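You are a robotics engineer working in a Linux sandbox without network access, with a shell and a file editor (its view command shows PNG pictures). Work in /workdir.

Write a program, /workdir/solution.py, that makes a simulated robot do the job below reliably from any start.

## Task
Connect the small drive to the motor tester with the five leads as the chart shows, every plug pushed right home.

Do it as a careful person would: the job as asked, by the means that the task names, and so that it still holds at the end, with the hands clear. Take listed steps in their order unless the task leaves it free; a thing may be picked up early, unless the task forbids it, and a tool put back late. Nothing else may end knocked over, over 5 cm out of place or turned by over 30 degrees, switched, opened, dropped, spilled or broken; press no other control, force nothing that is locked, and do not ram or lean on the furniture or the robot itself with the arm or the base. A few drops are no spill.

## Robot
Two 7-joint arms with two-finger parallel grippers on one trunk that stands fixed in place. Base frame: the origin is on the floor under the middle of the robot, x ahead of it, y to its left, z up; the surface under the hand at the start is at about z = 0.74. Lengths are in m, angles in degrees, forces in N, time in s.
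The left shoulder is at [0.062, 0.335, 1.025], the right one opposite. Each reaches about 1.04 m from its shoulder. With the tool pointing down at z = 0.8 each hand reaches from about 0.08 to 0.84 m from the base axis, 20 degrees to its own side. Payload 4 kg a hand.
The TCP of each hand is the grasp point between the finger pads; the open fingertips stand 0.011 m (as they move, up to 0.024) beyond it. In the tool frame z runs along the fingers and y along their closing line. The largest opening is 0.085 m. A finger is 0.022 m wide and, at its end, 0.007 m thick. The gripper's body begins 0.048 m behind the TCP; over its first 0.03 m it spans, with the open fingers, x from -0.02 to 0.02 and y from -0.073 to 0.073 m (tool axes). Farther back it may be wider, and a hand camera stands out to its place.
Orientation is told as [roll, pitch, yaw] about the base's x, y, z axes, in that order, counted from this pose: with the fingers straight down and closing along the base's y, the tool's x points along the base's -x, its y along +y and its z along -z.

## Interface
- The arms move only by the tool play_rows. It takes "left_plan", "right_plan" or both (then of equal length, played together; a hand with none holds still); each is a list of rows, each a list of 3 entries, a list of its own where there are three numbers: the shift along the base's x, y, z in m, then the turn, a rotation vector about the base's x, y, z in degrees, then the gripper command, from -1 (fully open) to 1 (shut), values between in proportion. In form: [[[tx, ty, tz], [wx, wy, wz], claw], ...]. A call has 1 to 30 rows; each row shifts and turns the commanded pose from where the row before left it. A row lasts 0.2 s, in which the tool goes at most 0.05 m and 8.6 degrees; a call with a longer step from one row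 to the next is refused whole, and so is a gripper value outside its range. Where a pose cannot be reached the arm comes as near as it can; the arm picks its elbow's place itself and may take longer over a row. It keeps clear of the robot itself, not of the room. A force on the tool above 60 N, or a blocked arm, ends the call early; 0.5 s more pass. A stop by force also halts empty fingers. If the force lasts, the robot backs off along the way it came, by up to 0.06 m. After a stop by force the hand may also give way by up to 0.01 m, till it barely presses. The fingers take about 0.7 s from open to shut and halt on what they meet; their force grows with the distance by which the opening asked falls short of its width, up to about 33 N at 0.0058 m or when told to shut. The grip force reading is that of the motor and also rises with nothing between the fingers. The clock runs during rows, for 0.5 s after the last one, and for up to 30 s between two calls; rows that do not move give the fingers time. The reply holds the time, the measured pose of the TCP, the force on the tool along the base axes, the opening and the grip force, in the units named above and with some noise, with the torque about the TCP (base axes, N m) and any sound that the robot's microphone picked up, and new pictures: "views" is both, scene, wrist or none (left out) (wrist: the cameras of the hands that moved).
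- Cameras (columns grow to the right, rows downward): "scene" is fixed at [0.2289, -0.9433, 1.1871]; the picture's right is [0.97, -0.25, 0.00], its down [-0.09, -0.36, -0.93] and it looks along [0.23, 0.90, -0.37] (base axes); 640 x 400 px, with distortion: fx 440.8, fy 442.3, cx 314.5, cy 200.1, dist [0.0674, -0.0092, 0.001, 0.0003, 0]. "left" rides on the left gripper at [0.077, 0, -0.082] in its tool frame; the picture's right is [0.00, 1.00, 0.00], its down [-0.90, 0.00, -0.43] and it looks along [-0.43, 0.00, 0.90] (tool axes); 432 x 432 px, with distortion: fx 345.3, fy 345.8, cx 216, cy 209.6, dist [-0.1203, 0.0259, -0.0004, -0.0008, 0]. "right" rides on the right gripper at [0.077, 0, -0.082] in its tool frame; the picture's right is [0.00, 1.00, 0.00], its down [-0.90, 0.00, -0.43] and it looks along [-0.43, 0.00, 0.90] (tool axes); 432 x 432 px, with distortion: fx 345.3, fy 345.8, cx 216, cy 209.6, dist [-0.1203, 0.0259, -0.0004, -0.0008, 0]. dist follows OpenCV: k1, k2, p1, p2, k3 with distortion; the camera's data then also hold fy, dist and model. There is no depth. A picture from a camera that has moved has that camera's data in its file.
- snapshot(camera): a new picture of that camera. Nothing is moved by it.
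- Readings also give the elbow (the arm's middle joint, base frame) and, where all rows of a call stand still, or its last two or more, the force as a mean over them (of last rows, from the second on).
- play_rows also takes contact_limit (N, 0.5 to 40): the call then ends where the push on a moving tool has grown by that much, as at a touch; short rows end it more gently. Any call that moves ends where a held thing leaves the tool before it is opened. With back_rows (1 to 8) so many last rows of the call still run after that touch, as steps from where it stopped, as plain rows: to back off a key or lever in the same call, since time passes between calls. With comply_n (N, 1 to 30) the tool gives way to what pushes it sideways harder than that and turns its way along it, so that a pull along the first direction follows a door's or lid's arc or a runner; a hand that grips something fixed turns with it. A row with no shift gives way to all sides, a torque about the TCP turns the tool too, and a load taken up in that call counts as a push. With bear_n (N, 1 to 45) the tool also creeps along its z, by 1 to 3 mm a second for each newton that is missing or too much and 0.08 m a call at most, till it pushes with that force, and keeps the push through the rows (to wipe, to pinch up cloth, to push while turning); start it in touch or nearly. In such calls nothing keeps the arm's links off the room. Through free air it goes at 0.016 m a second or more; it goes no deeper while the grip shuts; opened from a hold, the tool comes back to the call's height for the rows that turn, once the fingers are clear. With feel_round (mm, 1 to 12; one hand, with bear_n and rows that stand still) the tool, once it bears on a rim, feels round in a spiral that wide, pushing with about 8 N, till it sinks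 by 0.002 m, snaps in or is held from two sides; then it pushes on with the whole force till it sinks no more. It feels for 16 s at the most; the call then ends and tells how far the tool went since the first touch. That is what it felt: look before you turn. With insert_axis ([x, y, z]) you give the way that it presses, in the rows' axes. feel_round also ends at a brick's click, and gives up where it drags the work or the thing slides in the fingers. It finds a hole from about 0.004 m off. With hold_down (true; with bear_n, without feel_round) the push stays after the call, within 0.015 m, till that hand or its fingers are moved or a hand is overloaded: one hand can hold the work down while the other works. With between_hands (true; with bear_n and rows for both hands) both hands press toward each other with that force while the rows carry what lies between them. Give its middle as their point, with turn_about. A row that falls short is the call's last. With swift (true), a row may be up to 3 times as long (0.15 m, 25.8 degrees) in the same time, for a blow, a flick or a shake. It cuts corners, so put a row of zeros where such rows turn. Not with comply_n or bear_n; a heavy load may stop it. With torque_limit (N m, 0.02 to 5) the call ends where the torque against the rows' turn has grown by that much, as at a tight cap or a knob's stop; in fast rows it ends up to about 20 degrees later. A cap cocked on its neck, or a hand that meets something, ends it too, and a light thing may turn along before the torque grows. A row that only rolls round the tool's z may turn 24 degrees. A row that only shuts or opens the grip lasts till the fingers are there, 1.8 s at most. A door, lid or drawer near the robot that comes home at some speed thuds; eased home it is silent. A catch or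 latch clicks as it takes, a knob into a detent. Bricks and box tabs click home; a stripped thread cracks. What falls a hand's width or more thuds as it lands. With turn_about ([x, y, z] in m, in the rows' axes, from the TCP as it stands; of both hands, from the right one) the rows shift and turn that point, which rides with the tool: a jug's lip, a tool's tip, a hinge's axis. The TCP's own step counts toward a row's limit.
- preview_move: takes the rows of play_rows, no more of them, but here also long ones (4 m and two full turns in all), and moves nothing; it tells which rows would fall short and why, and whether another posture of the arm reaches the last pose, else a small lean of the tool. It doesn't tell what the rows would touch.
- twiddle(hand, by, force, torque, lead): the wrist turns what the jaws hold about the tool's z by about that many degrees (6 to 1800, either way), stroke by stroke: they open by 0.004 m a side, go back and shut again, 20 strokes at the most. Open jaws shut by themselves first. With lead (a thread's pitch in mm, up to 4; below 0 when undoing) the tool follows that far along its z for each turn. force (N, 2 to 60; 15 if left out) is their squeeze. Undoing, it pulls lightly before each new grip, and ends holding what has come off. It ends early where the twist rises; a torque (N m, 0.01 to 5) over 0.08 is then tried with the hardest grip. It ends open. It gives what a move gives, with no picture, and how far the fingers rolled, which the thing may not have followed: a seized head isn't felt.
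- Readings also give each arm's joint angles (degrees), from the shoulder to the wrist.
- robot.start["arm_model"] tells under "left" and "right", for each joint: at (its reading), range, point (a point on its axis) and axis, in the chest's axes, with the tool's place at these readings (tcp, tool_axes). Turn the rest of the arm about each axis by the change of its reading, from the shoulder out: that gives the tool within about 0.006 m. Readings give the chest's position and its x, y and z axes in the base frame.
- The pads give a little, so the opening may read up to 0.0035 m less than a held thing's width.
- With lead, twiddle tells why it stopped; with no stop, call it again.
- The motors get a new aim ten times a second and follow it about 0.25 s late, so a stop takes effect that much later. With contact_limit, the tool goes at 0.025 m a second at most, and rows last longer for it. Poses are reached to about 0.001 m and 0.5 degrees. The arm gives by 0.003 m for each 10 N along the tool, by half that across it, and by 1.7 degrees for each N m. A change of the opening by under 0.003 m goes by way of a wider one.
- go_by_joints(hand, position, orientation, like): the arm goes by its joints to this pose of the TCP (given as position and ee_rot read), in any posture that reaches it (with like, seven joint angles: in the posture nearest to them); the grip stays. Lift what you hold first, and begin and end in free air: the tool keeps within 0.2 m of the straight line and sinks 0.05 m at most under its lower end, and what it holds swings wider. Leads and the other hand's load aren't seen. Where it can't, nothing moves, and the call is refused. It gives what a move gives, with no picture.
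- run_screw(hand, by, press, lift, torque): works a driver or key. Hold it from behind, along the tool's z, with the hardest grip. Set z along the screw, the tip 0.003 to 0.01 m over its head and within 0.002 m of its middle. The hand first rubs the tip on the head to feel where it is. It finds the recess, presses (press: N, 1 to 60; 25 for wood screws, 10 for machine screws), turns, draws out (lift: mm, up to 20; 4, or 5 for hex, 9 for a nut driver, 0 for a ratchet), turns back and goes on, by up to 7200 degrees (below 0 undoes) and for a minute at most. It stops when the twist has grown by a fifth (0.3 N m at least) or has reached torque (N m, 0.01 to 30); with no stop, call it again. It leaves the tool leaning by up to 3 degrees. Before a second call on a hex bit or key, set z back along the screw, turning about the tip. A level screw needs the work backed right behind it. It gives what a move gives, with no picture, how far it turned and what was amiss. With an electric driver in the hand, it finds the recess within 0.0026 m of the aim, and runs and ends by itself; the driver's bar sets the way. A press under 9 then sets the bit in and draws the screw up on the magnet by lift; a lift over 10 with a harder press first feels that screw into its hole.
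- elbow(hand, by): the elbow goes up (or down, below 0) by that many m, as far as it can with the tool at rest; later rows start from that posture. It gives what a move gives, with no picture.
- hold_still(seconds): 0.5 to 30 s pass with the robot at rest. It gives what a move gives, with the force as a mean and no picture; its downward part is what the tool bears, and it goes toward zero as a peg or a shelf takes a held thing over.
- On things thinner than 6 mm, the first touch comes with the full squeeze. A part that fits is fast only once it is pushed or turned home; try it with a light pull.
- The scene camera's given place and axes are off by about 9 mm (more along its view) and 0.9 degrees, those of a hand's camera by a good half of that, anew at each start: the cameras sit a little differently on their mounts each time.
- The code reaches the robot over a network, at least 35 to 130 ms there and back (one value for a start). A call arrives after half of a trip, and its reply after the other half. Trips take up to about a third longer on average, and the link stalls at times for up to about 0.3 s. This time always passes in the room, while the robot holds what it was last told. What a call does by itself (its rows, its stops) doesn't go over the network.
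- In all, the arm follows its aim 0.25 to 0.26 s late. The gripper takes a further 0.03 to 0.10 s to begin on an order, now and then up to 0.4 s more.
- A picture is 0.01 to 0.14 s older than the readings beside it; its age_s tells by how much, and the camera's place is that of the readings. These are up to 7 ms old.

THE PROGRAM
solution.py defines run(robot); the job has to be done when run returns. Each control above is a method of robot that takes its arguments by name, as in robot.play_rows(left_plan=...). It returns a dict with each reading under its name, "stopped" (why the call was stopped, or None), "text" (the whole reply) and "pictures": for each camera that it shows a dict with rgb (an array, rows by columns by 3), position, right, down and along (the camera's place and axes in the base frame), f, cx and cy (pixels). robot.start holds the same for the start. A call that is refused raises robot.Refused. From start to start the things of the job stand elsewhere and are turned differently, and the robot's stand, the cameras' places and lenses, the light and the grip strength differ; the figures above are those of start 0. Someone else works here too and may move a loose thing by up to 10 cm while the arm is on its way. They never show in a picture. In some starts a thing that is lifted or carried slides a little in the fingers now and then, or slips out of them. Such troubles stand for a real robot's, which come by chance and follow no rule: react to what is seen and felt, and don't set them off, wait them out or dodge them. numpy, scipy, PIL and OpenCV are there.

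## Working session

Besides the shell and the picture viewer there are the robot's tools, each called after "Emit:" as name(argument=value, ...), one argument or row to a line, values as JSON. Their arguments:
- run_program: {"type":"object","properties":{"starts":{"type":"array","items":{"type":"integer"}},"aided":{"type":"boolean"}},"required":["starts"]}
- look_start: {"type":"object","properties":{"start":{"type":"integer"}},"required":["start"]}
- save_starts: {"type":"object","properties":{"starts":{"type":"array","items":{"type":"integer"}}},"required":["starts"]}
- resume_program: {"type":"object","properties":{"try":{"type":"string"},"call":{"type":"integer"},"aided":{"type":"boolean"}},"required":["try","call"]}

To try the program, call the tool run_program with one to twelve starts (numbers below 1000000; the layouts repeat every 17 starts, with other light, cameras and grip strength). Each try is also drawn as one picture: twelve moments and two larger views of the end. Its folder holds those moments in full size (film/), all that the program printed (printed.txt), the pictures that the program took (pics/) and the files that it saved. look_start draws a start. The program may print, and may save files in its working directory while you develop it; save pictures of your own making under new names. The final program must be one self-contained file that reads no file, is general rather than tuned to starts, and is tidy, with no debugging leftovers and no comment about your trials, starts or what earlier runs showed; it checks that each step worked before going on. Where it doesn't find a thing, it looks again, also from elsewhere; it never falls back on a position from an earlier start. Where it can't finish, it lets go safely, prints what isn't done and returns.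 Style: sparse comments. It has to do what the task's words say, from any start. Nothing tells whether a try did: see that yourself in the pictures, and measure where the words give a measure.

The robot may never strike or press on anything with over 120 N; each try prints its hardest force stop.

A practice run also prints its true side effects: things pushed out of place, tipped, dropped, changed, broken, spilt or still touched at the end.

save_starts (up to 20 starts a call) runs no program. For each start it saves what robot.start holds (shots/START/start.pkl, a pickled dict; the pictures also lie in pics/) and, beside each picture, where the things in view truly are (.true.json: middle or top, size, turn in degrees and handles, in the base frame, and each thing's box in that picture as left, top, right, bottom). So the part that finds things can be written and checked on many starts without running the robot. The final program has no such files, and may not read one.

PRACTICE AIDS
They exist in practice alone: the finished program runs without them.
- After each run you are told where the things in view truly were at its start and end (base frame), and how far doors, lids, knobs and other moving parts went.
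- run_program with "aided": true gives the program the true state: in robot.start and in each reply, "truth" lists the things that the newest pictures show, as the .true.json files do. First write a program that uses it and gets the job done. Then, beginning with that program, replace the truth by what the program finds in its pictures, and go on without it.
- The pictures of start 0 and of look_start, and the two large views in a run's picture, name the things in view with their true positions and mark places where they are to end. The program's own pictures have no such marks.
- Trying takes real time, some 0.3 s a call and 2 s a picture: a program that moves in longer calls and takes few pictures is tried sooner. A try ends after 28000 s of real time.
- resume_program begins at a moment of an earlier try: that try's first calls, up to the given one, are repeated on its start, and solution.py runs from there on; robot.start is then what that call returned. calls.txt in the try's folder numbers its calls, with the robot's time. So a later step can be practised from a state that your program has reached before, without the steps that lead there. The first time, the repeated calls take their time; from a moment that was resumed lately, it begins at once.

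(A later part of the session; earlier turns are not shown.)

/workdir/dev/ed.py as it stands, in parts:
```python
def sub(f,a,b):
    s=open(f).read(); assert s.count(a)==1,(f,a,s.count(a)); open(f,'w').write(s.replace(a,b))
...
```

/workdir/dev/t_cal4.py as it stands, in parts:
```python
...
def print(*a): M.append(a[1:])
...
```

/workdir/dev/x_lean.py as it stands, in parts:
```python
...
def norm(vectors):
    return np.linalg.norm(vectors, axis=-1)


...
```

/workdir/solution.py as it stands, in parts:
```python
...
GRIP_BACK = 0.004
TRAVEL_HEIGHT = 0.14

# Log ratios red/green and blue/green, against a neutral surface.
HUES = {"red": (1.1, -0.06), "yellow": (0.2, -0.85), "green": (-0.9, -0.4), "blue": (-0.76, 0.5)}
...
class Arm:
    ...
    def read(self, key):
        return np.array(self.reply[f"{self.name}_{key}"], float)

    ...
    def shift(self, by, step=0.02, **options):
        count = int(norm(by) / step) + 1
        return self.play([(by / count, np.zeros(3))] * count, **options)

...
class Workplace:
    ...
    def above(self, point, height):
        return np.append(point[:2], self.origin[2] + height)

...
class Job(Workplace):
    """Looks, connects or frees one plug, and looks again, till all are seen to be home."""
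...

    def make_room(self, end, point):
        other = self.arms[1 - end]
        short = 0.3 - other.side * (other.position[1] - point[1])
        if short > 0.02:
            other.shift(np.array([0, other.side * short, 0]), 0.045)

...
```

```bash
cd /workdir && cat src/d_plug.py && cat dev/ed.py dev/build.sh dev/odd.sh dev/inject.py; ls runs | tail -50
```

```text
class Plug(namedtuple("Plug", "colour centre pitch yaw")):
    """A plug, placed by the middle of its body."""

    TOP = lattice(span(0.016, 0.001), span(0.005, 0.001), 0)
    FLANKS = lattice(span(0.012, 0.001) - GRIP_BACK, np.r_[-19:-8, 9:20] / 1000, 0)
    JAWS = lattice(span(0.015, 0.001) - GRIP_BACK, np.r_[-10:-4, 5:11] / 1000, 0)

    @property
    def frame(self):
        return turn(0, self.pitch, self.yaw)

    @property
    def pin(self):
        return 0.013 if self.colour == "white" else 0.018

    @property
    def width(self):
        return 0.017 if self.colour == "white" else 0.015

    def at(self, local):
        return self.centre + np.asarray(local) @ self.frame.T

    def local(self, points):
        return (points - self.centre) @ self.frame

    def is_gripped(self, opening):
        return 0.0135 < opening < self.width + 0.0018

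    def hems_in(self, other):
        """Whether it lies where a finger has to go to take the other plug."""
        along = np.arange(-PLUG_TAIL, PLUG_FACE + self.pin, 0.002)
        radius = np.where(np.abs(along) < PLUG_FACE, self.width / 2, 0.003)
        x, y, _ = other.local(self.at(lattice(along, 0, 0))).T
        return np.any((np.abs(x + GRIP_BACK) < 0.013) & (np.abs(y) < 0.018 + radius))

    def parts(self):
        """The corners of its pin, body, strain relief and first bit of cable."""
        def turned(*profile_mm):
            return np.vstack([upright_ring(20) * r + [x, 0, 0] for x, r in profile_mm]) / 1000

        def flat(half_mm, *profile_mm):
            return np.array([[x, y, z] for x, z in profile_mm for y in (-half_mm, half_mm)]) / 1000

        tail = [turned((-29, 3.3), (-17, 4.9)), turned((-40, 3.5), (-29, 3.5))]
        if self.colour == "white":
            return [flat(5.8, (17, 3), (29.6, 3), (17, -3)),
                    flat(8.2, (-16.5, 6.7), (16.6, 6.7), (-16.5, -6.9))] + tail
        return [turned((17, 2.7), (34.2, 2.7), (34.8, 2.2)),
                turned((-17, 6.9), (-16.6, 7.4), (16.7, 7.4), (17.1, 7))] + tail


def outline(plug, view, with_pin=True):
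    """Points of a plug on its outline in a view, their outward normals, and which are the pin's."""
    hulls, found = [], []
    for part in plug.parts():
        pixels = np.float32(view.project(plug.at(part)))
        order = cv2.convexHull(pixels, returnPoints=False).ravel()
        hulls.append(np.column_stack([part, pixels])[np.r_[order, order[0]]])
    for index in range(0 if with_pin else 1, 3):
        hull = hulls[index]
        lengths = np.r_[0, norm(np.diff(hull[:, 3:], axis=0)).cumsum()]
        stops = np.linspace(0, lengths[-1], (30, 60, 24)[index], endpoint=False) + 0.5
        for stop, edge in zip(stops, np.searchsorted(lengths, stops).clip(1, len(hull) - 1)):
            step = (hull[edge] - hull[edge - 1]) / (lengths[edge] - lengths[edge - 1])
            place = hull[edge] + step * (stop - lengths[edge])
            if all(cv2.pointPolygonTest(np.float32(other[:, 3:]), place[3:].tolist(), True) < -0.7
                   for other in hulls[not with_pin:] if other is not hull):
                found.append((place[:3], [step[4], -step[3]], index == 0))
    return [np.array(column) for column in zip(*found)]


def standing_out(view, colour):
    """A mix of the colour channels in which this colour is bright."""
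    mixes = {"red": (1, -1, 0), "yellow": (0.7, 0.3, -1), "green": (-0.8, 1.4, -0.6),
             "blue": (-1, 0, 1), "white": (1.6, 0, -0.8)}
    rgb = view.rgb / np.exp([view.tint[0], 0, view.tint[1]])
    return np.float32(np.maximum(rgb @ mixes[colour], 0) / np.percentile(rgb, 70))


def fit_plug(plug, views, spread, with_pin=True):
    """Lay a plug's outline on its edges in the views; also tell the share of it that fits.

    The spread gives how far it may be off along its own axes, in pitch and in yaw.
    """
    rng, spread = np.random.default_rng(0), np.array(spread)
    metal = "white" if plug.colour == "white" else "yellow"
    images = [np.dstack([standing_out(v, plug.colour), standing_out(v, metal)]) for v in views]
    mean, scatter, fitted = np.zeros(5), np.eye(5), plug
    for reach in (4, 4, 3, 3, 2, 2, 1.5, 1.5, 1.2, 1.2, 1.2, 1.2):
        trials = np.vstack([mean, rng.multivariate_normal(mean, scatter, 500)])
        changes = trials * spread
        angles = changes[:, 3:] + [plug.pitch, plug.yaw]
        frames = Rotation.from_euler("yz", angles, degrees=True).as_matrix()
        steps = []
        for view, image in zip(views, images):
            points, normals, on_pin = outline(fitted, view, with_pin)
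            pixels = view.project(plug.at(changes[:, None, :3]) + points @ frames.swapaxes(1, 2))
            smooth = cv2.GaussianBlur(image, (0, 0), reach / 2)
            inner, outer = (look_up(smooth, pixels + way * reach * normals) for way in (-1, 1))
            steps.append(np.where(on_pin, (inner - outer)[..., 1], (inner - outer)[..., 0]))
        steps = np.hstack(steps)
        scores = np.log1p(np.maximum(steps, 0) / 0.08).mean(1) - 0.004 * (trials ** 2).sum(1)
        best = trials[np.argsort(-scores)[:30]]
        scatter = (best - mean).T @ (best - mean) / len(best) + 1e-5 * np.eye(5)
        mean = best[:12].mean(0)
        change = mean * spread
        fitted = Plug(plug.colour, plug.at(change[:3]), *(change[3:] + [plug.pitch, plug.yaw]))
    return fitted, np.mean(steps[0] > 0.07)


class Bench:
    """The leads as seen from above, in cells of a millimetre."""

    CELL = 0.001

    def __init__(self, views, middle, depth, width, is_open):
        points = lattice(middle[0] + span(depth / 2, self.CELL),
                         middle[1] + span(width / 2, self.CELL), middle[2])
        self.points = points
        self.leads = np.zeros((len(COLOURS), *points.shape[:2]), np.float32)
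        nearest = np.where(is_open(points), np.inf, 0)
        for view in views:
            pixels, distance = view.project(points), norm(points - view.eye)
            seen = view.contains(pixels) & (nearest > 0)
            if seen.any():
                taken = seen & (distance < nearest)
                self.leads[:, taken] = self.classify(look_up(view.tones(), pixels), seen)[:, taken]
                nearest[taken] = distance[taken]
        self.hidden = (nearest == 0) | (nearest == np.inf)

    @staticmethod
    def classify(tones, seen):
        """Each lead's share of each cell."""
        usual = np.median(tones[seen][::7], 0)
        tones[~seen] = usual
        shares = []
        for colour in HUES:
            share = hue_share(tones, colour, usual[:2])
            core = share[cv2.erode(share, np.ones((3, 3))) > 0.33]
            strength = np.clip(np.median(core), 0.45, 0.85) if len(core) > 200 else 0.85
            shares.append((share / strength - 0.42) / 0.35)
        coloured = cv2.dilate(np.max(shares, 0), np.ones((5, 5))) > 0.2
        light = np.where(coloured, 0, (tones - usual) @ [0.8, -0.4, 1])
        ground = (cv2.medianBlur(np.uint8(np.clip(128 + 100 * light, 0, 255)), 55) - 128.0) / 100
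        neutral = norm(tones[..., :2]) < 0.17
        shares.append(((light - ground) / 0.2 - 0.75) * (neutral & ~coloured))
        return np.clip(shares, 0, 1)

    def under(self, layer, points):
        cells = (points - self.points[0, 0])[..., 1::-1] / self.CELL
        return look_up(np.asarray(layer, np.float32), cells)

    def lead(self, colour):
        return self.leads[COLOURS.index(colour)]

    def find_plugs(self, colour):
        """Plugs of a colour as (score, plug), the clearest first."""
        lead, found = self.lead(colour), []
        thickness = cv2.GaussianBlur(lead, (0, 0), 6) - cv2.GaussianBlur(lead, (0, 0), 16)
        for _ in range(8):
            cell = np.unravel_index(thickness.argmax(), thickness.shape)
            if thickness[cell] < 0.28:
                break
            score, plug = self.match(colour, self.points[cell], span(0.012, 0.003), span(180, 8))
            score, plug = self.match(colour, plug.centre, span(0.003, 0.001), plug.yaw + span(8, 2))
            cv2.circle(thickness, (int(cell[1]), int(cell[0])), 18, 0, -1)
            found.append((score, plug))
        found.sort(key=lambda item: -item[0])
        return [(score, plug) for i, (score, plug) in enumerate(found)
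                if all(norm(plug.centre - other.centre) > 0.03 for _, other in found[:i])]

    def match(self, colour, centre, offsets, yaws):
        """The best fit of a plug's shape: a thick body, bare flanks and a cable at one end."""
        def cover(xs, ys):
            local = lattice(xs, ys, 0) * self.CELL
            points = centres[:, None, None, None] + np.einsum("kij,xyj->kxyi", frames, local)
            return self.under(self.lead(colour), points)

        centres = (centre + lattice(offsets, offsets, 0)).reshape(-1, 3)
        frames = np.array([turn(yaw=yaw) for yaw in yaws])
        length, fan = span(15, 3), span(10, 2)
        patches = [(1.0, length, span(6, 3)), (-0.8, length, [-11, 11]),
                   (0.2, [-26, -21], [-2, 2]), (-0.3, [-25, -21, 21, 25], [-7, 7])]
        score = sum(weight * cover(xs, ys).mean((2, 3)) for weight, xs, ys in patches)
        for way in (-1, 1):
            score -= 0.3 * way * cover(way * np.arange(38, 56, 4), fan).max(3).mean(2)
        i, k = np.unravel_index(score.argmax(), score.shape)
        return score[i, k], Plug(colour, centres[i], 0.0, yaws[k])

    def others(self, colour):
        return np.delete(self.leads, COLOURS.index(colour), 0).max(0)

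    def taken(self, layer, points):
        return np.mean(self.under(layer, points) > 0.5)

    def trace(self, plug):
        """The course of the cable from a plug's tail on, a point each 5 mm."""
        lead = self.lead(plug.colour) + 0.25 * (self.others(plug.colour) + self.hidden)
        lead = cv2.GaussianBlur(lead, (0, 0), 1.5)
        path, yaw = [plug.at([-PLUG_TAIL, 0, 0])], plug.yaw + 180
        bends, probe = span(35, 5), np.arange(0.003, 0.022, 0.003)[:, None]
        while len(path) < 60:
            ahead = path[-1] + heading(yaw + bends)[:, None] * probe
            share = self.under(lead, ahead).mean(1) - 0.001 * np.abs(bends)
            if share.max() < 0.08 and len(path) > 4:
                break
            yaw += bends[share.argmax()]
            path.append(path[-1] + 0.005 * heading(yaw))


def front_edge(views, origin, yaw):
    """How far before the origin the bench ends: the first long straight edge there."""
    depths, edges = np.arange(0.1, 0.5, 0.002), [(0.45, 0.15)]
    for slant in span(3, 0.5):
        points = origin + lattice(-depths, span(0.5, 0.01), 0) @ turn(yaw=yaw + slant).T
        steps = np.full(points.shape[:2], np.nan)
        for view in views:
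            pixels = view.project(points)
            tones = median_filter(look_up(view.tones(), pixels), (13, 1, 1))
            step = norm(np.roll(tones, 2, 0) - np.roll(tones, -2, 0))
            steps = np.fmax(steps, np.where(np.roll(view.contains(pixels), -2, 0), step, np.nan))
        for depth, row in zip(depths[2:-2], steps[2:-2]):
            if np.isfinite(row).sum() > 30:
                edges.append((depth, np.nanpercentile(row, 30)))
    depths, steps = np.transpose(edges)
    first = depths[steps > min(0.25, 0.6 * steps.max())].min()
    return depths[np.argmax(steps * (depths < first + 0.012))]


def sub(f,a,b):
    s=open(f).read(); assert s.count(a)==1,(f,a,s.count(a)); open(f,'w').write(s.replace(a,b))
def between(f,a,b,new):
    s=open(f).read(); i=s.index(a); j=s.index(b,i) if b else len(s); open(f,'w').write(s[:i]+new+s[j:])
A,B,C,D,E,J=['/workdir/src/'+n+'.py' for n in ('a_base','b_panel','c_chart','d_plug','e_place','f_job')]
cd /workdir
if [ "$1" = final ]; then cat src/*.py | grep -v '#DBG' > solution.py; else cat src/*.py $1 dev/rec.py > solution.py; fi
python3 -m py_compile solution.py && wc -l solution.py
# rounds that were not plain
cd /workdir; python3 dev/sum.py "$@" | sed -E 's/<All five.*/OK/; s/ p-?[0-9]+//g; s/<inject ([0-9]+) ([0-9]+) [0-9.]+>/INJ\1:\2/; s/ THUD INJ/ INJ/; s/\.{10} OK/\nOK/' | grep -vE '^[0-9]+ [a-z]+[01]( w0\.../0.00)? h[0-9.]+/[0-9]\.[0-9] d-?[0-9.]+( \*)?( d[0-9.]+)?( \*)? s-?[0-9.]+$' | awk '/DRAG [01]\.[0-9]$/ && !/miss/ {next} /^$/ {next} /^==/ {printf "\n"} {printf "%s | ", $0}' | cut -c1-1500; echo


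class _Inject:
    """Development only: lets go of a carried plug now and then."""
    def __init__(s, robot):
        s._r=robot; s.start=robot.start; s.Refused=robot.Refused; s.w={'left':1,'right':1}; s.left=4
        s.rng=np.random.default_rng(int(np.sum(robot.start['pictures']['scene']['rgb'],dtype=np.int64)))
    def __getattr__(s,name): return getattr(s._r,name)
    def play_rows(s,**kw):
        h='left' if 'left_plan' in kw else 'right'; plan=kw[h+'_plan']; S=np.sum([x[0] for x in plan],0); w=s.w[h]
        p=(0.3 if S[2]<0 else 0.08)*(1.6 if w>0.016 else 0.8)
        if s.left and 0.013<w<0.019 and plan[0][2]==1 and norm(S)>0.05 and len(kw)==1 and s.rng.random()<p:
            s.left-=1; n=s.rng.integers(2,len(plan)+1); Z=[0,0,0]
            s._r.play_rows(**{h+'_plan':plan[:n]+[[Z,Z,-0.8]]*2})
            r=dict(s._r.play_rows(**{h+'_plan':[[Z,Z,1]]*2})); r['stopped']='injected'; print('inject',n,len(plan),r[h+'_width'])
        else: r=s._r.play_rows(**kw)
        s.w[h]=r[h+'_width']; return r
_run0=run
def run(robot): _run0(_Inject(robot))
009_start6
010_start10
010_start11
010_start12
010_start13
010_start14
010_start16
010_start2
010_start3
010_start5
010_start7
010_start8
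010_start9
011_start12
012_start34
012_start35
012_start36
012_start38
012_start40
012_start43
012_start46
012_start49
013_start51
013_start52
013_start53
013_start55
013_start57
013_start58
013_start59
013_start60
013_start63
013_start64
013_start66
013_start67
014_start101
014_start71
014_start73
014_start77
014_start78
014_start79
014_start80
014_start82
014_start83
014_start86
014_start89
014_start91
015_start82
016_start82
017_start82
018_start82
```

```bash
cd /workdir && cat dev/rec.py; cat dev/mv.sh; head -60 runs/013_start66/moves.txt | cut -c1-220
```

```text
import pickle as _pk, time as _tm
class _Rec:
    def __init__(s, robot):
        s._r=robot; s.start=robot.start; s.Refused=robot.Refused; s.n=0; s.log=[('start',{},dict(robot.start))]; s.f=open('moves.txt','w')
    def __getattr__(s,name):
        fn=getattr(s._r,name)
        def call(**kw):
            t=_tm.time()
            try: r=fn(**kw)
            except s.Refused as e:
                print('REFUSED',name,e); s.log.append((name,kw,None)); raise
            s.n+=1; s.log.append((name,kw,dict(r)))
            if r.get('pictures'): _T[:]=(_T+[r.get('truth') or []])[-2:]
            hs=[h for h in ('left','right') if h+'_plan' in kw or kw.get('hand')==h]
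            extra=[l[:110] for l in r['text'].split('\n') if not l.startswith(('left_','right_','chest','time_s')) and 'joints allow' not in l]
            print(s.n,name,r.get('time_s'),f'({_tm.time()-t:.0f})',{k:v for k,v in kw.items() if not k.endswith('plan') and name=='play_rows'} or '',*[x for h in hs for x in [h[0]]+[r[h+'_'+k] for k in ('position','ee_rot','contact_force','width')]+[[round(j) for j in r[h+'_joint angles']]]],extra or '',file=s.f,flush=True)
            return r
        return call
_run=run
_T=[]; _N=[0]
np.set_printoptions(precision=4,suppress=True,linewidth=200,legacy='1.25')
def CMP(plug):
    T=[t for L in _T[::-1] for t in L if t['name']==plug.colour+' plug']
    if not T: return ''
    c=plug.at([0.0005 if plug.colour=='white' else 0.003,0,0])
    t=min(T,key=lambda t:norm(np.array(t['centre'])-c)-0.03*(t in _T[-1]))
    return f"[err {((c-t['centre'])@plug.frame*1000).round(1)} dyaw {(plug.yaw-t['yaw'])%180-90:.1f} pitch {plug.pitch:.1f} tilt {t.get('tilt')}]"
def SURVEY(job,b,loose):
    _N[0]+=1
    im=np.ascontiguousarray(np.clip(np.einsum('kxy,kc->xyc',b.leads,[[0,0,255],[0,220,255],[0,200,0],[255,90,40],[255,255,255]])+job.is_open(b.points)[...,None]*40,0,255).astype(np.uint8))
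    px=lambda p:tuple(int(v) for v in (p-b.points[0,0])[1::-1]*1000)
    for p in loose.values(): cv2.arrowedLine(im,px(p.centre),px(p.at([0.05,0,0])),(255,0,255),2)
    cv2.imwrite(f'map{_N[0]:02d}.png',im[::-1,::-1])
    T=[t for L in _T for t in L]
    bad=[(k,p.centre) for k,p in loose.items() if T and not any(t['name']==p.colour+' plug' and norm((p.centre-t['centre'])[:2])<0.012+t['centre'][2]-0.747 for t in T)]
    print('SURVEY',_N[0],'edge',round(job.edge,3),'missing',[k for k in job.unseated() if k not in loose],'BAD' if bad else '',bad or '')
_print=print
def run(robot):
    global print
    rec=_Rec(robot)
    def print(*a,**k):
        if 'file' in k or str(a[0])[0].isupper() and a[0]!='SURVEY': _print(*a,**k)
        if 'file' not in k: _print('>>>',*a,file=rec.f,flush=True)
    try: _run(rec)
    finally:
        for _,_,r in rec.log:
            if r and r.get('pictures'):
                r['pictures']={c:dict(p,rgb=cv2.imencode('.png',np.ascontiguousarray(p['rgb']))[1].tobytes()) for c,p in r['pictures'].items()}
        _pk.dump(rec.log,open('log.pkl','wb'))
# usage: mv.sh run from_survey to_survey
sed -n "/SURVEY $2 /,/SURVEY $3 /p" /workdir/runs/$1/moves.txt | sed -e 's/play_rows //' -e "s/{'views': 'wrist'}/V/" -e "s/'views': 'wrist'/V/" -e "s/'contact_limit': /CL/" -e 's/ hand): the force on the tool changed by as much as was asked[^]"'"'"']*/ touch/' -e 's/stopped in row/row/' -E -e 's/ \[-?[0-9]+(, -?[0-9]+){6}\]//' | cut -c1-${4:-200}
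1 play_rows 1.2 (1)  l [0.4197, 0.259, 1.0999] [0.0, 0.0, 9.9] [0.1, -0.5, -0.2] 0.0852 [-1, 8, -14, 88, 2, 84, 157] 
2 play_rows 2.1 (1)  r [0.4212, -0.2589, 1.0994] [-0.2, 0.0, -9.9] [0.2, -0.4, -0.3] 0.0853 [-44, 25, -83, 87, 25, 90, 132] 
3 go_by_joints 5.2 (2)  l [0.4193, 0.2591, 1.0998] [0.1, 0.2, 9.8] [0.3, 0.6, 0.4] 0.0852 [-39, 17, -66, 87, 15, 86, 143] 
4 play_rows 7.1 (3) {'views': 'wrist'} l [0.4187, 0.1685, 1.0937] [-0.1, -12.0, 0.1] [-0.2, -0.3, -0.3] 0.0852 [-30, 11, -70, 94, 19, 73, 138] 
5 play_rows 9.9 (3) {'views': 'wrist'} r [0.4169, -0.1711, 1.0936] [0.1, -12.1, 0.0] [-1.0, 0.0, 1.6] 0.0853 [-37, 19, -86, 94, 29, 77, 128] 
6 play_rows 12.8 (2)  r [0.4769, -0.3446, 1.1402] [0.2, 2.8, -3.0] [0.5, 0.1, -0.2] 0.0853 [-42, 34, -79, 68, 32, 105, 150] 
7 play_rows 15.5 (4) {'views': 'wrist'} l [0.5847, 0.0404, 0.9341] [-0.1, -15.3, 4.6] [0.8, -0.4, 0.4] 0.0852 [9, 44, -47, 78, 47, 65, 112] 
8 play_rows 18.2 (3) {'views': 'wrist'} l [0.6062, -0.0004, 0.9144] [0.1, -19.9, 45.6] [0.1, -0.9, -0.2] 0.0852 [28, 54, -31, 56, 45, 81, 76] 
9 play_rows 21.3 (4) {'views': 'wrist'} l [0.5779, 0.0483, 0.9166] [-0.2, -35.9, 0.3] [-0.1, -1.1, -0.3] 0.0852 [17, 35, -34, 103, 75, 43, 82] 
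10 play_rows 23.8 (3) {'views': 'wrist'} l [0.5956, 0.0712, 0.9189] [-0.1, -18.2, -17.9] [-0.6, -1.1, 0.3] 0.0852 [-3, 45, -54, 87, 52, 54, 133] 
11 play_rows 26.8 (3) {'views': 'wrist'} l [0.6103, 0.0334, 0.9145] [0.0, 5.2, 19.9] [0.4, -0.4, 1.2] 0.0852 [12, 59, -46, 46, 34, 88, 117] 
12 play_rows 29.1 (2) {'views': 'wrist'} l [0.6088, 0.0492, 0.895] [0.2, -5.1, 0.3] [0.4, -1.1, 0.9] 0.0852 [8, 54, -48, 65, 42, 73, 127] 
13 play_rows 31.2 (2)  l [0.471, 0.1378, 1.1493] [-0.1, 2.7, 2.9] [0.1, 0.9, -0.4] 0.0852 [-5, 31, -58, 59, 24, 104, 133] 
14 play_rows 34.5 (3) {'views': 'wrist'} r [0.571, -0.244, 0.9507] [0.0, -14.9, -5.2] [-0.2, -1.1, 0.6] 0.0853 [-27, 41, -67, 95, 53, 63, 122] 
15 play_rows 37.1 (2) {'views': 'wrist'} r [0.6081, -0.2016, 0.9184] [0.1, -19.8, -45.2] [-0.1, 1.0, -0.6] 0.0853 [-3, 44, -47, 84, 55, 70, 78] 
16 play_rows 40.2 (3) {'views': 'wrist'} r [0.5791, -0.2509, 0.9213] [-0.3, -36.0, -0.3] [-0.9, 0.4, 0.2] 0.0853 [-24, 31, -52, 119, 89, 33, 87] 
17 play_rows 42.8 (3) {'views': 'wrist'} r [0.5961, -0.2715, 0.9173] [0.2, -18.0, 17.9] [-0.5, -0.8, 0.1] 0.0853 [-37, 50, -75, 98, 62, 58, 145] 
18 play_rows 45.9 (3) {'views': 'wrist'} r [0.612, -0.2317, 0.915] [-0.1, 4.9, -19.5] [0.1, -0.1, -1.1] 0.0853 [-16, 57, -61, 65, 44, 85, 123] 
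19 play_rows 48.2 (2) {'views': 'wrist'} r [0.6109, -0.2495, 0.8959] [0.2, -4.9, -0.3] [-0.2, 0.0, 0.5] 0.0853 [-23, 54, -66, 80, 53, 73, 134] 
20 play_rows 51.6 (3) {'views': 'wrist'} r [0.6698, -0.1244, 1.2128] [0.0, -33.1, 5.2] [0.0, 0.5, 0.7] 0.0853 [-5, 36, -70, 53, 58, 84, 140] 
>>> chart 0.95 0.36
>>> chart 0.94 0.38
21 play_rows 54.2 (2)  r [0.4682, -0.3399, 1.1528] [0.0, 3.0, -3.2] [-0.4, -0.4, 0.4] 0.0853 [-42, 33, -82, 67, 32, 107, 148] 
22 snapshot None (1)  ['taken']
23 snapshot None (1)  ['taken']
>>> SURVEY 1 edge 0.314 missing [('blue', 1)]  
24 play_rows 60.1 (4)  l [0.5672, 0.2396, 1.0899] [0.0, 3.3, 2.7] [-0.1, -0.2, 0.4] 0.0852 [-13, 40, -55, 55, 30, 101, 148] 
25 play_rows 62.0 (2)  r [0.5703, -0.4399, 1.089] [0.0, 3.0, -2.7] [0.0, 0.3, 0.4] 0.0853 [-38, 47, -73, 53, 45, 107, 162] 
26 snapshot None (1)  ['taken']
27 snapshot None (1)  ['taken']
>>> SURVEY 2 edge 0.314 missing [('blue', 1)]  
28 play_rows 65.7 (2)  l [0.5521, 0.062, 1.07] [-0.1, 3.2, 3.3] [-1.0, 0.2, 0.5] 0.0852 [10, 46, -52, 46, 32, 102, 131] 
29 play_rows 67.7 (2)  r [0.5513, -0.2601, 1.0689] [0.0, 3.1, -3.1] [-0.4, 0.3, -0.9] 0.0853 [-23, 44, -73, 64, 40, 100, 140] 
30 snapshot None (1)  ['taken']
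31 snapshot None (1)  ['taken']
>>> SURVEY 3 edge 0.314 missing [] BAD [(('blue', 1), array([ 0.5112, -0.2062,  0.7471]))]
>>> next ('white', 0) [0.5962 0.2028 0.7471] 80
>>> drag ('white', 0) [0.5962 0.2028 0.7471] cost 2.878605160713196 [0.5658 0.0728 0.7691] 0 0.09689102334425191 [-0.0336 -0.1256  0.    ]
32 play_rows 72.8 (3)  l [0.567, 0.0726, 0.8846] [0.1, 0.0, -0.1] [0.1, -0.4, 0.1] 0.0001 [4, 53, -50, 72, 40, 73, 127] 
33 play_rows 74.1 (2)  l [0.5647, 0.0721, 0.794] [0.2, 0.0, -0.1] [-0.6, 0.0, -0.2] 0.0001 [5, 59, -46, 78, 44, 62, 123] 
34 play_rows 76.8 (3) {'contact_limit': 2.5} l [0.5667, 0.0716, 0.7683] [0.1, -0.1, 0.4] [0.6, 0.8, 0.8] 0.0001 [5, 61, -44, 78, 45, 60, 122] ['stopped in row 10 (left hand): the force on the tool changed by as much as w
35 play_rows 82.6 (21) {'bear_n': 4, 'contact_limit': 7} l [0.5339, -0.0526, 0.7682] [0.3, -0.3, 0.5] [1.0, 2.2, 5.6] 0.0001 [20, 64, -43, 67, 44, 64, 114] 
36 play_rows 84.2 (4)  l [0.5327, -0.0534, 0.8766] [-0.1, -0.2, 0.4] [0.8, 0.7, -0.1] 0.0001 [20, 56, -46, 62, 39, 75, 118] 
37 play_rows 86.7 (2)  l [0.4691, 0.1398, 1.1513] [0.0, 2.9, 2.8] [0.5, -1.3, 0.4] 0.0851 [-5, 30, -58, 59, 24, 104, 133] 
38 play_rows 88.5 (1)  r [0.4706, -0.3394, 1.1472] [0.0, 3.1, -3.1] [-0.9, 0.5, 0.2] 0.0853 [-42, 34, -81, 68, 32, 106, 148] 
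39 snapshot None (1)  ['taken']
40 snapshot None (1)  ['taken']
>>> SURVEY 4 edge 0.314 missing []  
>>> next ('yellow', 1) [ 0.6342 -0.3432  0.7471] -90
>>> drag ('yellow', 1) [ 0.6342 -0.3432  0.7471] cost 1.2217513473122381 [ 0.6334 -0.2992  0.7691] 0 0.09689102334425191 [-0.065  -0.1126  0.    ]
41 play_rows 97.4 (6)  r [0.6337, -0.3024, 0.8877] [0.2, 0.2, 0.4] [-0.3, 0.4, -0.4] 0.0 [-24, 60, -66, 70, 53, 81, 145] 
42 play_rows 98.7 (2)  r [0.6326, -0.2982, 0.7931] [-0.2, -0.2, -0.1] [0.2, 0.2, -0.1] 0.0 [-24, 66, -61, 76, 58, 71, 140] 
43 play_rows 101.6 (4) {'contact_limit': 2.5} r [0.6332, -0.2975, 0.7689] [-0.2, -0.2, -0.1] [-0.1, 0.2, 0.9] 0.0 [-24, 68, -60, 76, 60, 68, 139] ['stopped in row 10 (right hand): the force on the tool changed by as much
44 play_rows 107.2 (11) {'bear_n': 4, 'contact_limit': 7} r [0.5693, -0.4095, 0.7684] [0.0, -0.4, -0.2] [0.6, 1.5, 3.3] 0.0 [-40, 64, -60, 91, 61, 62, 144] 
45 play_rows 108.8 (3)  r [0.5694, -0.41, 0.8771] [-0.2, -0.3, -0.2] [0.7, 0.1, 0.7] 0.0 [-42, 55, -66, 85, 51, 73, 150] 
46 play_rows 111.3 (2)  r [0.4675, -0.3396, 1.15] [0.3, 3.1, -2.6] [-0.4, -0.2, -0.1] 0.0853 [-42, 32, -80, 68, 31, 106, 150] 
47 snapshot None (1)  ['taken']
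48 snapshot None (1)  ['taken']
>>> SURVEY 5 edge 0.314 missing []  
>>> next ('yellow', 0) [0.6382 0.0968 0.7471] 86
```

```bash
cd /workdir && cat > dev/liftstat.py <<'EOF'
import re,glob,sys,numpy as np
rows=[]
for d in sorted(glob.glob('runs/009*')+glob.glob('runs/010*')+glob.glob('runs/013*')+glob.glob('runs/014*')):
    prev={}
    hist={'l':[], 'r':[]}
    for l in open(d+'/moves.txt'):
        if l.startswith('>>>'): continue
        m=re.search(r"^(\d+) play_rows \S+ \(\d+\) (\{.*?\})? ?([lr]) (\[.*?\]) (\[.*?\]) (\[.*?\]) (\S+)",l)
        if not m: continue
        h=m[3]; p=np.array(eval(m[4])); f=np.array(eval(m[6])); w=float(m[7])
        hist[h].append((int(m[1]),m[2],p,f,w))
    for h,H in hist.items():
        for a,b,c in zip(H,H[1:],H[2:]):
            if 0.012<a[4]<0.02 and 0.012<b[4]<0.02 and a[2][2]<0.785 and b[2][2]>0.86:
                rows.append((d[5:],a[0],a[4],b[4],np.linalg.norm(b[3]),np.linalg.norm(c[3]),c[4]))
nat=[r for r in rows if not r[0].startswith('014')]
for name,R in (('nat',nat),('inj',[r for r in rows if r[0].startswith('014')])):
    A=np.array([r[2:] for r in R]); print(name,len(A))
    print(' width hist',np.unique(np.round(A[:,1]*10000).astype(int),return_counts=True))
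    print(' lift F pct',np.percentile(A[:,2],[50,90,99,100]).round(1),' carry F',np.percentile(A[:,3],[50,90,99,100]).round(1))
    for r in R:
        if r[4]>2.8 or r[5]>3.5: print('  ',r)
EOF
python3 dev/liftstat.py
```

```text
nat 283
 width hist (array([144, 145, 146, 147, 148, 149, 150, 151, 152, 153, 154, 155, 156,
       161, 162, 164, 165, 167, 168, 169, 170, 171, 172, 173, 174, 175,
       176]), array([ 3, 12, 16, 42, 50, 32, 31, 13, 13,  5,  3,  1,  2,  2,  1,  1,  1,
       10, 12,  8,  5,  4,  4,  4,  5,  2,  1]))
 lift F pct [1.  1.4 1.9 2.6]  carry F [0.8 1.4 1.8 1.9]
inj 154
 width hist (array([145, 146, 147, 148, 149, 150, 151, 152, 153, 155, 157, 162, 165,
       166, 167, 168, 169, 170, 171, 172, 173, 174, 175, 182]), array([ 3, 17, 20, 22, 23, 12,  8,  7,  4,  1,  1,  1,  2,  3,  5,  7,  5,
        1,  4,  4,  1,  1,  1,  1]))
 lift F pct [0.9 1.5 7.4 9.9]  carry F [ 0.8  1.3  1.9 27.7]
   ('014_start71', 225, 0.0166, 0.0166, np.float64(5.3563046963368315), np.float64(0.8306623862918074), 0.0161)
   ('014_start80', 240, 0.0171, 0.0167, np.float64(9.893937537704591), np.float64(0.37416573867739417), 0.0769)
   ('014_start83', 388, 0.0152, 0.0152, np.float64(9.689685237405804), np.float64(1.2727922061357855), 0.0152)
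   ('014_start91', 225, 0.0182, 0.0182, np.float64(5.376802023508025), np.float64(27.658091040417087), 0.0192)
```

```bash
cd /workdir && grep -n "force" runs/014_start79/moves.txt | grep -v "as much as" | cut -c1-300; n=$(grep -n "force" runs/014_start79/moves.txt | grep -v "as much as" | head -1 | cut -d: -f1); sed -n "$((n-14)),$((n+12))p" runs/014_start79/moves.txt | cut -c1-210
```

```text
324:225 play_rows 446.2 (3)  l [0.4999, 0.1293, 0.9368] [-9.7, -7.5, 0.5] [19.5, -3.3, -30.8] 0.0415 [-10, 30, -45, 99, 22, 49, 138] ['stops so far: 1, the hardest at 84 N', 'stopped in row 4 (left hand): the force on the tool passed its limit at 84 N (the readings are from after the ']
214 play_rows 421.9 (13) {'bear_n': 4, 'contact_limit': 7} r [0.4754, -0.2908, 0.7684] [0.0, -0.3, 0.0] [1.4, 0.5, 4.3] 0.0001 [-26, 50, -48, 111, 54, 44, 126] 
215 play_rows 423.6 (5)  r [0.4749, -0.2896, 0.8804] [-0.1, -0.4, 0.0] [-0.2, 0.0, 0.5] 0.0001 [-32, 40, -59, 105, 41, 58, 136] 
216 play_rows 426.0 (2)  r [0.4209, -0.2936, 1.147] [0.0, 3.1, -2.8] [0.1, -0.5, 0.1] 0.0848 [-44, 22, -74, 77, 19, 99, 150] 
217 snapshot None (2)  ['taken']
218 snapshot None (1)  ['taken']
>>> SURVEY 12 edge 0.314 missing []  
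>>> next ('yellow', 0) [0.5107 0.2181 0.7472] 90
>>> drag ('yellow', 0) [0.5107 0.2181 0.7472] cost 7.044287227094173 [0.5159 0.1444 0.7692] 0 0.10173724409327727 [-0.1  0.   0. ]
219 play_rows 434.7 (7)  l [0.5136, 0.1425, 0.8832] [-0.1, 0.2, -0.1] [-0.2, 0.1, 0.4] 0.0003 [0, 40, -38, 90, 27, 59, 136] 
220 play_rows 436.1 (2)  l [0.5161, 0.1456, 0.7965] [-0.1, -0.2, 0.4] [0.4, -0.7, 0.6] 0.0003 [2, 47, -33, 95, 32, 48, 131] 
221 play_rows 439.2 (5) {'contact_limit': 2.5} l [0.5181, 0.1462, 0.7686] [0.3, -0.3, -0.1] [0.3, 0.2, 1.4] 0.0003 [3, 50, -31, 96, 35, 44, 129] ['stopped in row 11 (left hand): the force on the tool changed by
222 play_rows 442.5 (15) {'bear_n': 4, 'contact_limit': 7} l [0.4618, 0.1445, 0.7688] [-0.2, -0.3, -0.2] [1.4, -1.0, 0.1] 0.0003 [4, 45, -30, 106, 36, 38, 123] ['stopped in row 9 (left hand): the force on the t
223 play_rows 443.4 (4)  l [0.4709, 0.1457, 0.7688] [-0.1, -0.3, -0.1] [0.9, 0.2, 1.0] 0.0003 [4, 46, -31, 105, 36, 39, 124] 
224 play_rows 445.0 (6)  l [0.4772, 0.145, 0.8755] [-0.5, -0.8, -0.1] [12.9, -0.6, -12.3] 0.0003 [-2, 36, -39, 99, 28, 54, 131] 
225 play_rows 446.2 (3)  l [0.4999, 0.1293, 0.9368] [-9.7, -7.5, 0.5] [19.5, -3.3, -30.8] 0.0415 [-10, 30, -45, 99, 22, 49, 138] ['stops so far: 1, the hardest at 84 N', 'stopped in row 4 (left hand): the force
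226 snapshot None (1)  ['taken']
227 snapshot None (2)  ['taken']
228 play_rows 449.2 (10) {'views': 'wrist'} l [0.5786, 0.1196, 0.9604] [2.5, 1.1, 0.7] [-0.5, 1.0, 0.5] 0.0853 [6, 44, -38, 65, 27, 81, 139] ['stops so far: 1, the hardest at 84 N']
229 play_rows 451.1 (3) {'views': 'wrist'} l [0.5828, 0.0778, 0.9509] [0.0, 0.0, 0.1] [0.1, 1.2, 1.0] 0.0853 [8, 46, -38, 63, 27, 79, 137] ['stops so far: 1, the hardest at 84 N']
>>> check ('red', 0) 0.001692389883015197
230 play_rows 453.1 (2)  l [0.5867, 0.1883, 0.8801] [0.2, 0.0, 0.2] [0.1, -0.5, 0.0] 0.024 [-5, 46, -38, 78, 29, 65, 143] ['stops so far: 1, the hardest at 84 N']
231 play_rows 456.3 (3) {'contact_limit': 5} l [0.5886, 0.1916, 0.8139] [0.2, 0.0, 0.2] [0.1, -0.1, 0.1] 0.024 [-4, 51, -35, 82, 33, 57, 141] ['stops so far: 1, the hardest at 84 N']
232 play_rows 457.6 (2)  l [0.5881, 0.1904, 0.814] [-0.3, 0.2, -0.1] [-1.2, -3.2, -0.3] 0.0159 [-5, 51, -36, 82, 32, 57, 142] ['stops so far: 1, the hardest at 84 N']
233 play_rows 459.4 (5) {'contact_limit': 22} l [0.5905, 0.1905, 0.8145] [-0.4, 0.6, -0.3] [-0.7, -1.5, 1.4] 0.0157 [-5, 52, -36, 81, 32, 58, 142] ['stops so far: 1, the hardest at 84 N', 'stopped in row 6 (lef
234 play_rows 460.8 (4)  l [0.5904, 0.1903, 0.8144] [-0.2, 0.4, -0.1] [-5.4, -3.5, -0.1] 0.0157 [-5, 52, -36, 81, 32, 58, 142] ['stops so far: 1, the hardest at 84 N']
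>>> press -5.406206258403355
235 play_rows 462.3 (2)  l [0.5905, 0.1903, 0.8144] [-0.2, 0.5, -0.1] [-5.4, -2.8, 0.1] 0.0157 [-4, 52, -36, 81, 32, 58, 142] ['stops so far: 1, the hardest at 84 N']
```

```bash
cd /workdir && cat dev/lib.py | head -50; ls runs/014_start79/pics | sed -n '1,400p' | grep -E '^(21[0-9]|22[0-9])'
```

```text
import pickle, cv2, numpy as np, glob, sys
np.set_printoptions(precision=4,suppress=True,linewidth=170)
def load(run):
    log=pickle.load(open(run+'/log.pkl','rb'))
    for _,_,r in log:
        if r and r.get('pictures'):
            r['pictures']={c:dict(p,rgb=cv2.imdecode(np.frombuffer(p['rgb'],np.uint8),1)) for c,p in r['pictures'].items()}
    return log
def tile(ims,cols,out='/tmp/a.png',sc=1):
    ims=[cv2.resize(i,None,fx=sc,fy=sc,interpolation=cv2.INTER_AREA if sc<1 else cv2.INTER_CUBIC) for i in ims]
    ims=[np.dstack([i]*3) if i.ndim==2 else i for i in ims]
    H=max(i.shape[0] for i in ims);W=max(i.shape[1] for i in ims)
    ims=[cv2.copyMakeBorder(i,0,H-i.shape[0]+2,0,W-i.shape[1]+2,0) for i in ims]
    while len(ims)%cols: ims.append(ims[0]*0)
    cv2.imwrite(out,np.vstack([np.hstack(ims[i:i+cols]) for i in range(0,len(ims),cols)])[...,::-1])
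def tag(im,t):
    im=np.ascontiguousarray(im).copy(); cv2.putText(im,str(t),(4,16),0,0.55,(255,255,0),1); return im
if __name__=='__main__':
    log=load(sys.argv[1]); a,b=int(sys.argv[2]),int(sys.argv[3])
    ims=[tag(p['rgb'][::-1,::-1],f'{i} {c}') for i,(_,_,r) in enumerate(log) if a<=i<=b and r and r.get('pictures') for c,p in r['pictures'].items() if c!='scene']
    tile(ims,int(sys.argv[4]) if len(sys.argv)>4 else 4,sc=float(sys.argv[5]) if len(sys.argv)>5 else 1)
210_left.json
210_left.png
212_left.json
212_left.png
220_left.json
220_left.png
```

```bash
cd /workdir && python3 dev/lib.py runs/014_start79 217 229 3 1
```

```text
(no output)
```

View /tmp/a.png

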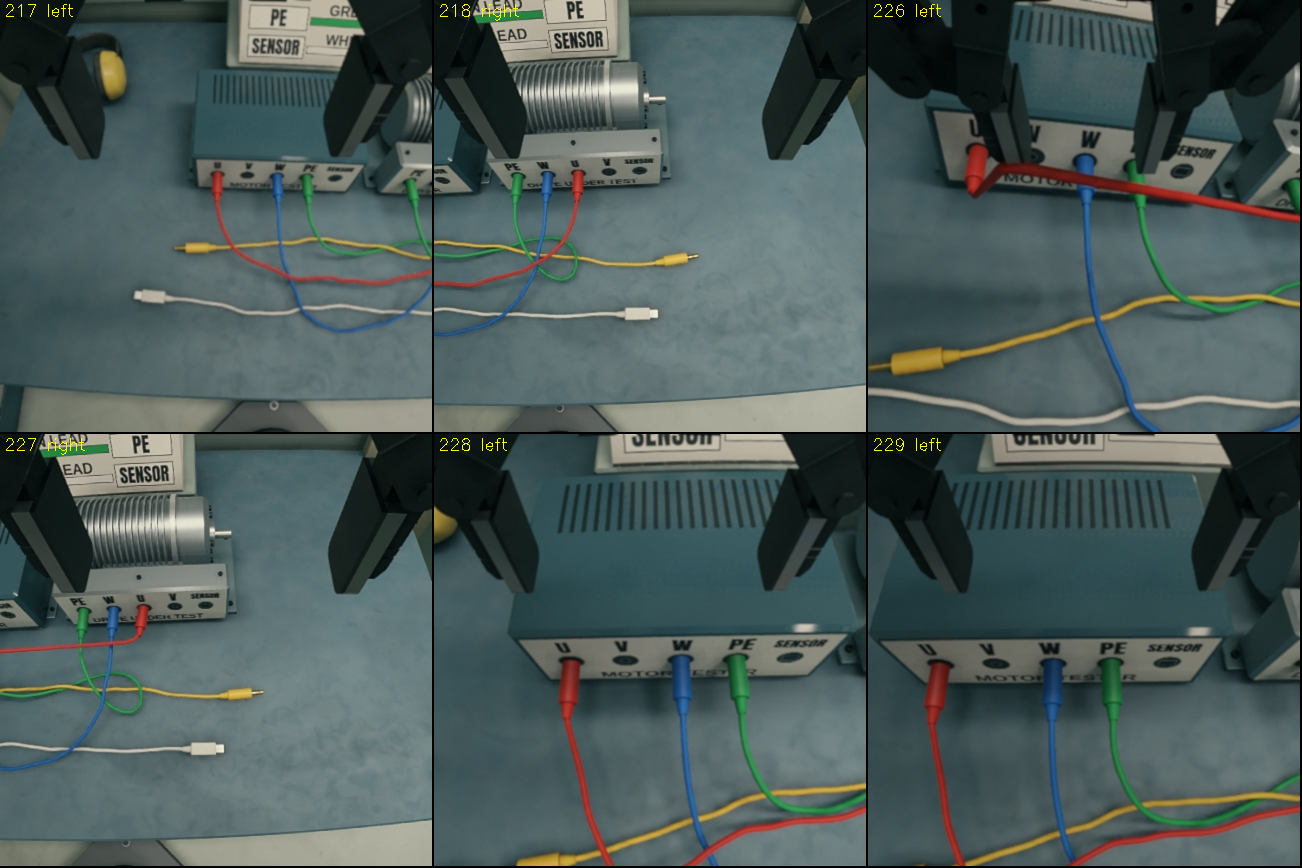

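```bash
cd /workdir && grep -nE "44[0-9]\.[0-9]|43[0-9]\.[0-9]" runs/014_start79/calls.txt | cut -c1-160; head -3 runs/014_start79/calls.txt | cut -c1-200
```

```text
219:219 434.7 s play_rows
220:220 436.1 s play_rows
221:221 439.2 s play_rows
222:222 442.5 s play_rows
223:223 443.4 s play_rows
224:224 445.0 s play_rows
225:225 446.2 s play_rows
226:226 446.3 s snapshot
227:227 446.5 s snapshot
228:228 449.2 s play_rows
1 1.4 s play_rows
2 2.5 s play_rows
3 4.5 s play_rows
```

```bash
cd /workdir && cp solution.py /tmp/sol_final_prev.py && rm -rf src_v4 && cp -r src src_v4 && cat > /tmp/e1.py <<'EOF'
exec(open('/workdir/dev/ed.py').read())
sub(J,'''    def make_room(self, end, point):''','''    def lift_clear(self, arm):
        """Lift an empty hand slowly; give way to a cable caught on it, so that it slips off."""
        for _ in range(5):
            if arm.shift(self.above(arm.position, CLEAR_HEIGHT) - arm.position, contact_limit=4):
                return
            pull = arm.read("contact_force")
            print("snag", pull, arm.position) #DBG
            arm.shift(0.02 * pull / norm(pull), opening=0.06, contact_limit=4)

    def make_room(self, end, point):''')
sub(A,'TRAVEL_HEIGHT = 0.14\n','TRAVEL_HEIGHT = 0.14\nCLEAR_HEIGHT = 0.3\n')
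EOF
python3 /tmp/e1.py && cat > dev/x_snag.py <<'EOF'


def run(robot):
    job=Job(robot); arm=job.arms[0]; arm.opening=0.0
    job.above=lambda p,h: np.append(p[:2],0.74+h)
    for i in range(6):
        ok=arm.shift(job.above(arm.position, CLEAR_HEIGHT) - arm.position, contact_limit=4, look=True)
        if ok: break
        pull=arm.read("contact_force"); print('Snag',pull,arm.position,arm.read('moment'))
        arm.shift(0.02*pull/norm(pull),opening=0.06,contact_limit=4,look=True)
EOF
sh dev/build.sh dev/x_snag.py
```

```text
1346 solution.py
```

Emit:
resume_program(
  try="014_start79",
  call=223,
  aided=true,
)

```text
start 79: the program ran to its end; ended at 462 s after 5 calls; force stops 0; side effects: none; picture: runs/019_start79/film.png
truly, at the start (base frame, m): blue lead middle [0.328, -0.027, 0.743]; blue plug middle [0.326, 0.255, 0.747], turned 0.0 degrees; blue plug middle [0.33, -0.309, 0.747], turned -180.0 degrees; white lead middle [0.421, 0.0, 0.743]; white plug middle [0.431, 0.279, 0.747], turned -2.0 degrees; white plug middle [0.411, -0.28, 0.747], turned 178.0 degrees; red lead middle [0.402, 0.087, 0.743]; red plug middle [0.427, 0.368, 0.747], turned -6.0 degrees; red plug middle [0.38, -0.195, 0.747], turned 175.0 degrees; green lead middle [0.537, -0.131, 0.743]; green plug middle [0.496, 0.148, 0.747], turned 8.0 degrees; green plug middle [0.578, -0.409, 0.747], turned -174.0 degrees; yellow lead middle [0.547, 0.015, 0.744]; yellow plug middle [0.559, 0.297, 0.747], turned -3.0 degrees; yellow plug middle [0.509, -0.263, 0.748], turned 163.0 degrees
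truly, at the end (base frame, m): blue lead middle [0.459, -0.025, 0.767]; blue plug middle [0.596, 0.1, 0.796], turned -90.0 degrees; blue plug middle [0.596, -0.155, 0.796], turned -90.0 degrees; white lead middle [0.419, 0.0, 0.743]; white plug middle [0.431, 0.279, 0.747], turned -3.0 degrees; white plug middle [0.411, -0.28, 0.747], turned 178.0 degrees; red lead middle [0.493, 0.011, 0.781]; red plug middle [0.595, 0.19, 0.796], turned -90.0 degrees; red plug middle [0.596, -0.199, 0.796], turned -91.0 degrees; green lead middle [0.509, -0.084, 0.767]; green plug middle [0.596, 0.055, 0.796], turned 90.0 degrees; green plug middle [0.596, -0.11, 0.796], turned -90.0 degrees; yellow lead middle [0.494, -0.057, 0.745]; yellow plug middle [0.451, 0.219, 0.747], turned 11.0 degrees; yellow plug middle [0.488, -0.337, 0.747], turned -177.0 degrees; wiring chart middle [0.893, -0.05, 0.963], turned -90.0 degrees
Snag [ 2.2 -0.9 -0.6] [0.4728 0.143  0.8414] [ 0.   -0.03 -0.02]
Snag [ 3.  -1.1 -2.6] [0.4892 0.1378 0.8615] [-0.06 -0.1  -0.13]
```

```bash
cd /workdir && cut -c1-200 runs/019_start79/moves.txt; python3 dev/lib.py runs/019_start79 0 10 3 1
```

```text
1 play_rows 447.3 (14) {'contact_limit': 4, 'views': 'wrist'} l [0.4728, 0.143, 0.8414] [-0.2, -0.4, -0.1] [2.2, -0.9, -0.6] 0.0 [0, 39, -37, 102, 30, 49, 129] ['stopped in row 5 (left hand): the forc
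>>> Snag [ 2.2 -0.9 -0.6] [0.4728 0.143  0.8414] [ 0.   -0.03 -0.02]
2 play_rows 449.2 (6) {'contact_limit': 4, 'views': 'wrist'} l [0.4882, 0.1376, 0.837] [-0.3, -0.4, -0.2] [0.5, -1.7, -0.5] 0.0605 [1, 41, -36, 98, 31, 50, 130] 
3 play_rows 451.1 (6) {'contact_limit': 4, 'views': 'wrist'} l [0.4892, 0.1378, 0.8615] [-0.4, -0.5, -0.3] [3.0, -1.1, -2.6] 0.0605 [0, 39, -38, 97, 29, 53, 131] ['stopped in row 2 (left hand): the fo
>>> Snag [ 3.  -1.1 -2.6] [0.4892 0.1378 0.8615] [-0.06 -0.1  -0.13]
4 play_rows 453.0 (5) {'contact_limit': 4, 'views': 'wrist'} l [0.5023, 0.1322, 0.8484] [-0.3, -0.4, -0.2] [-0.9, 0.8, 0.8] 0.0605 [1, 42, -37, 95, 30, 53, 131] 
5 play_rows 461.8 (8) {'contact_limit': 4, 'views': 'wrist'} l [0.5032, 0.1326, 1.0419] [-0.3, -0.4, -0.2] [-0.1, 0.2, 0.1] 0.0605 [-2, 30, -44, 75, 21, 82, 139] 
```

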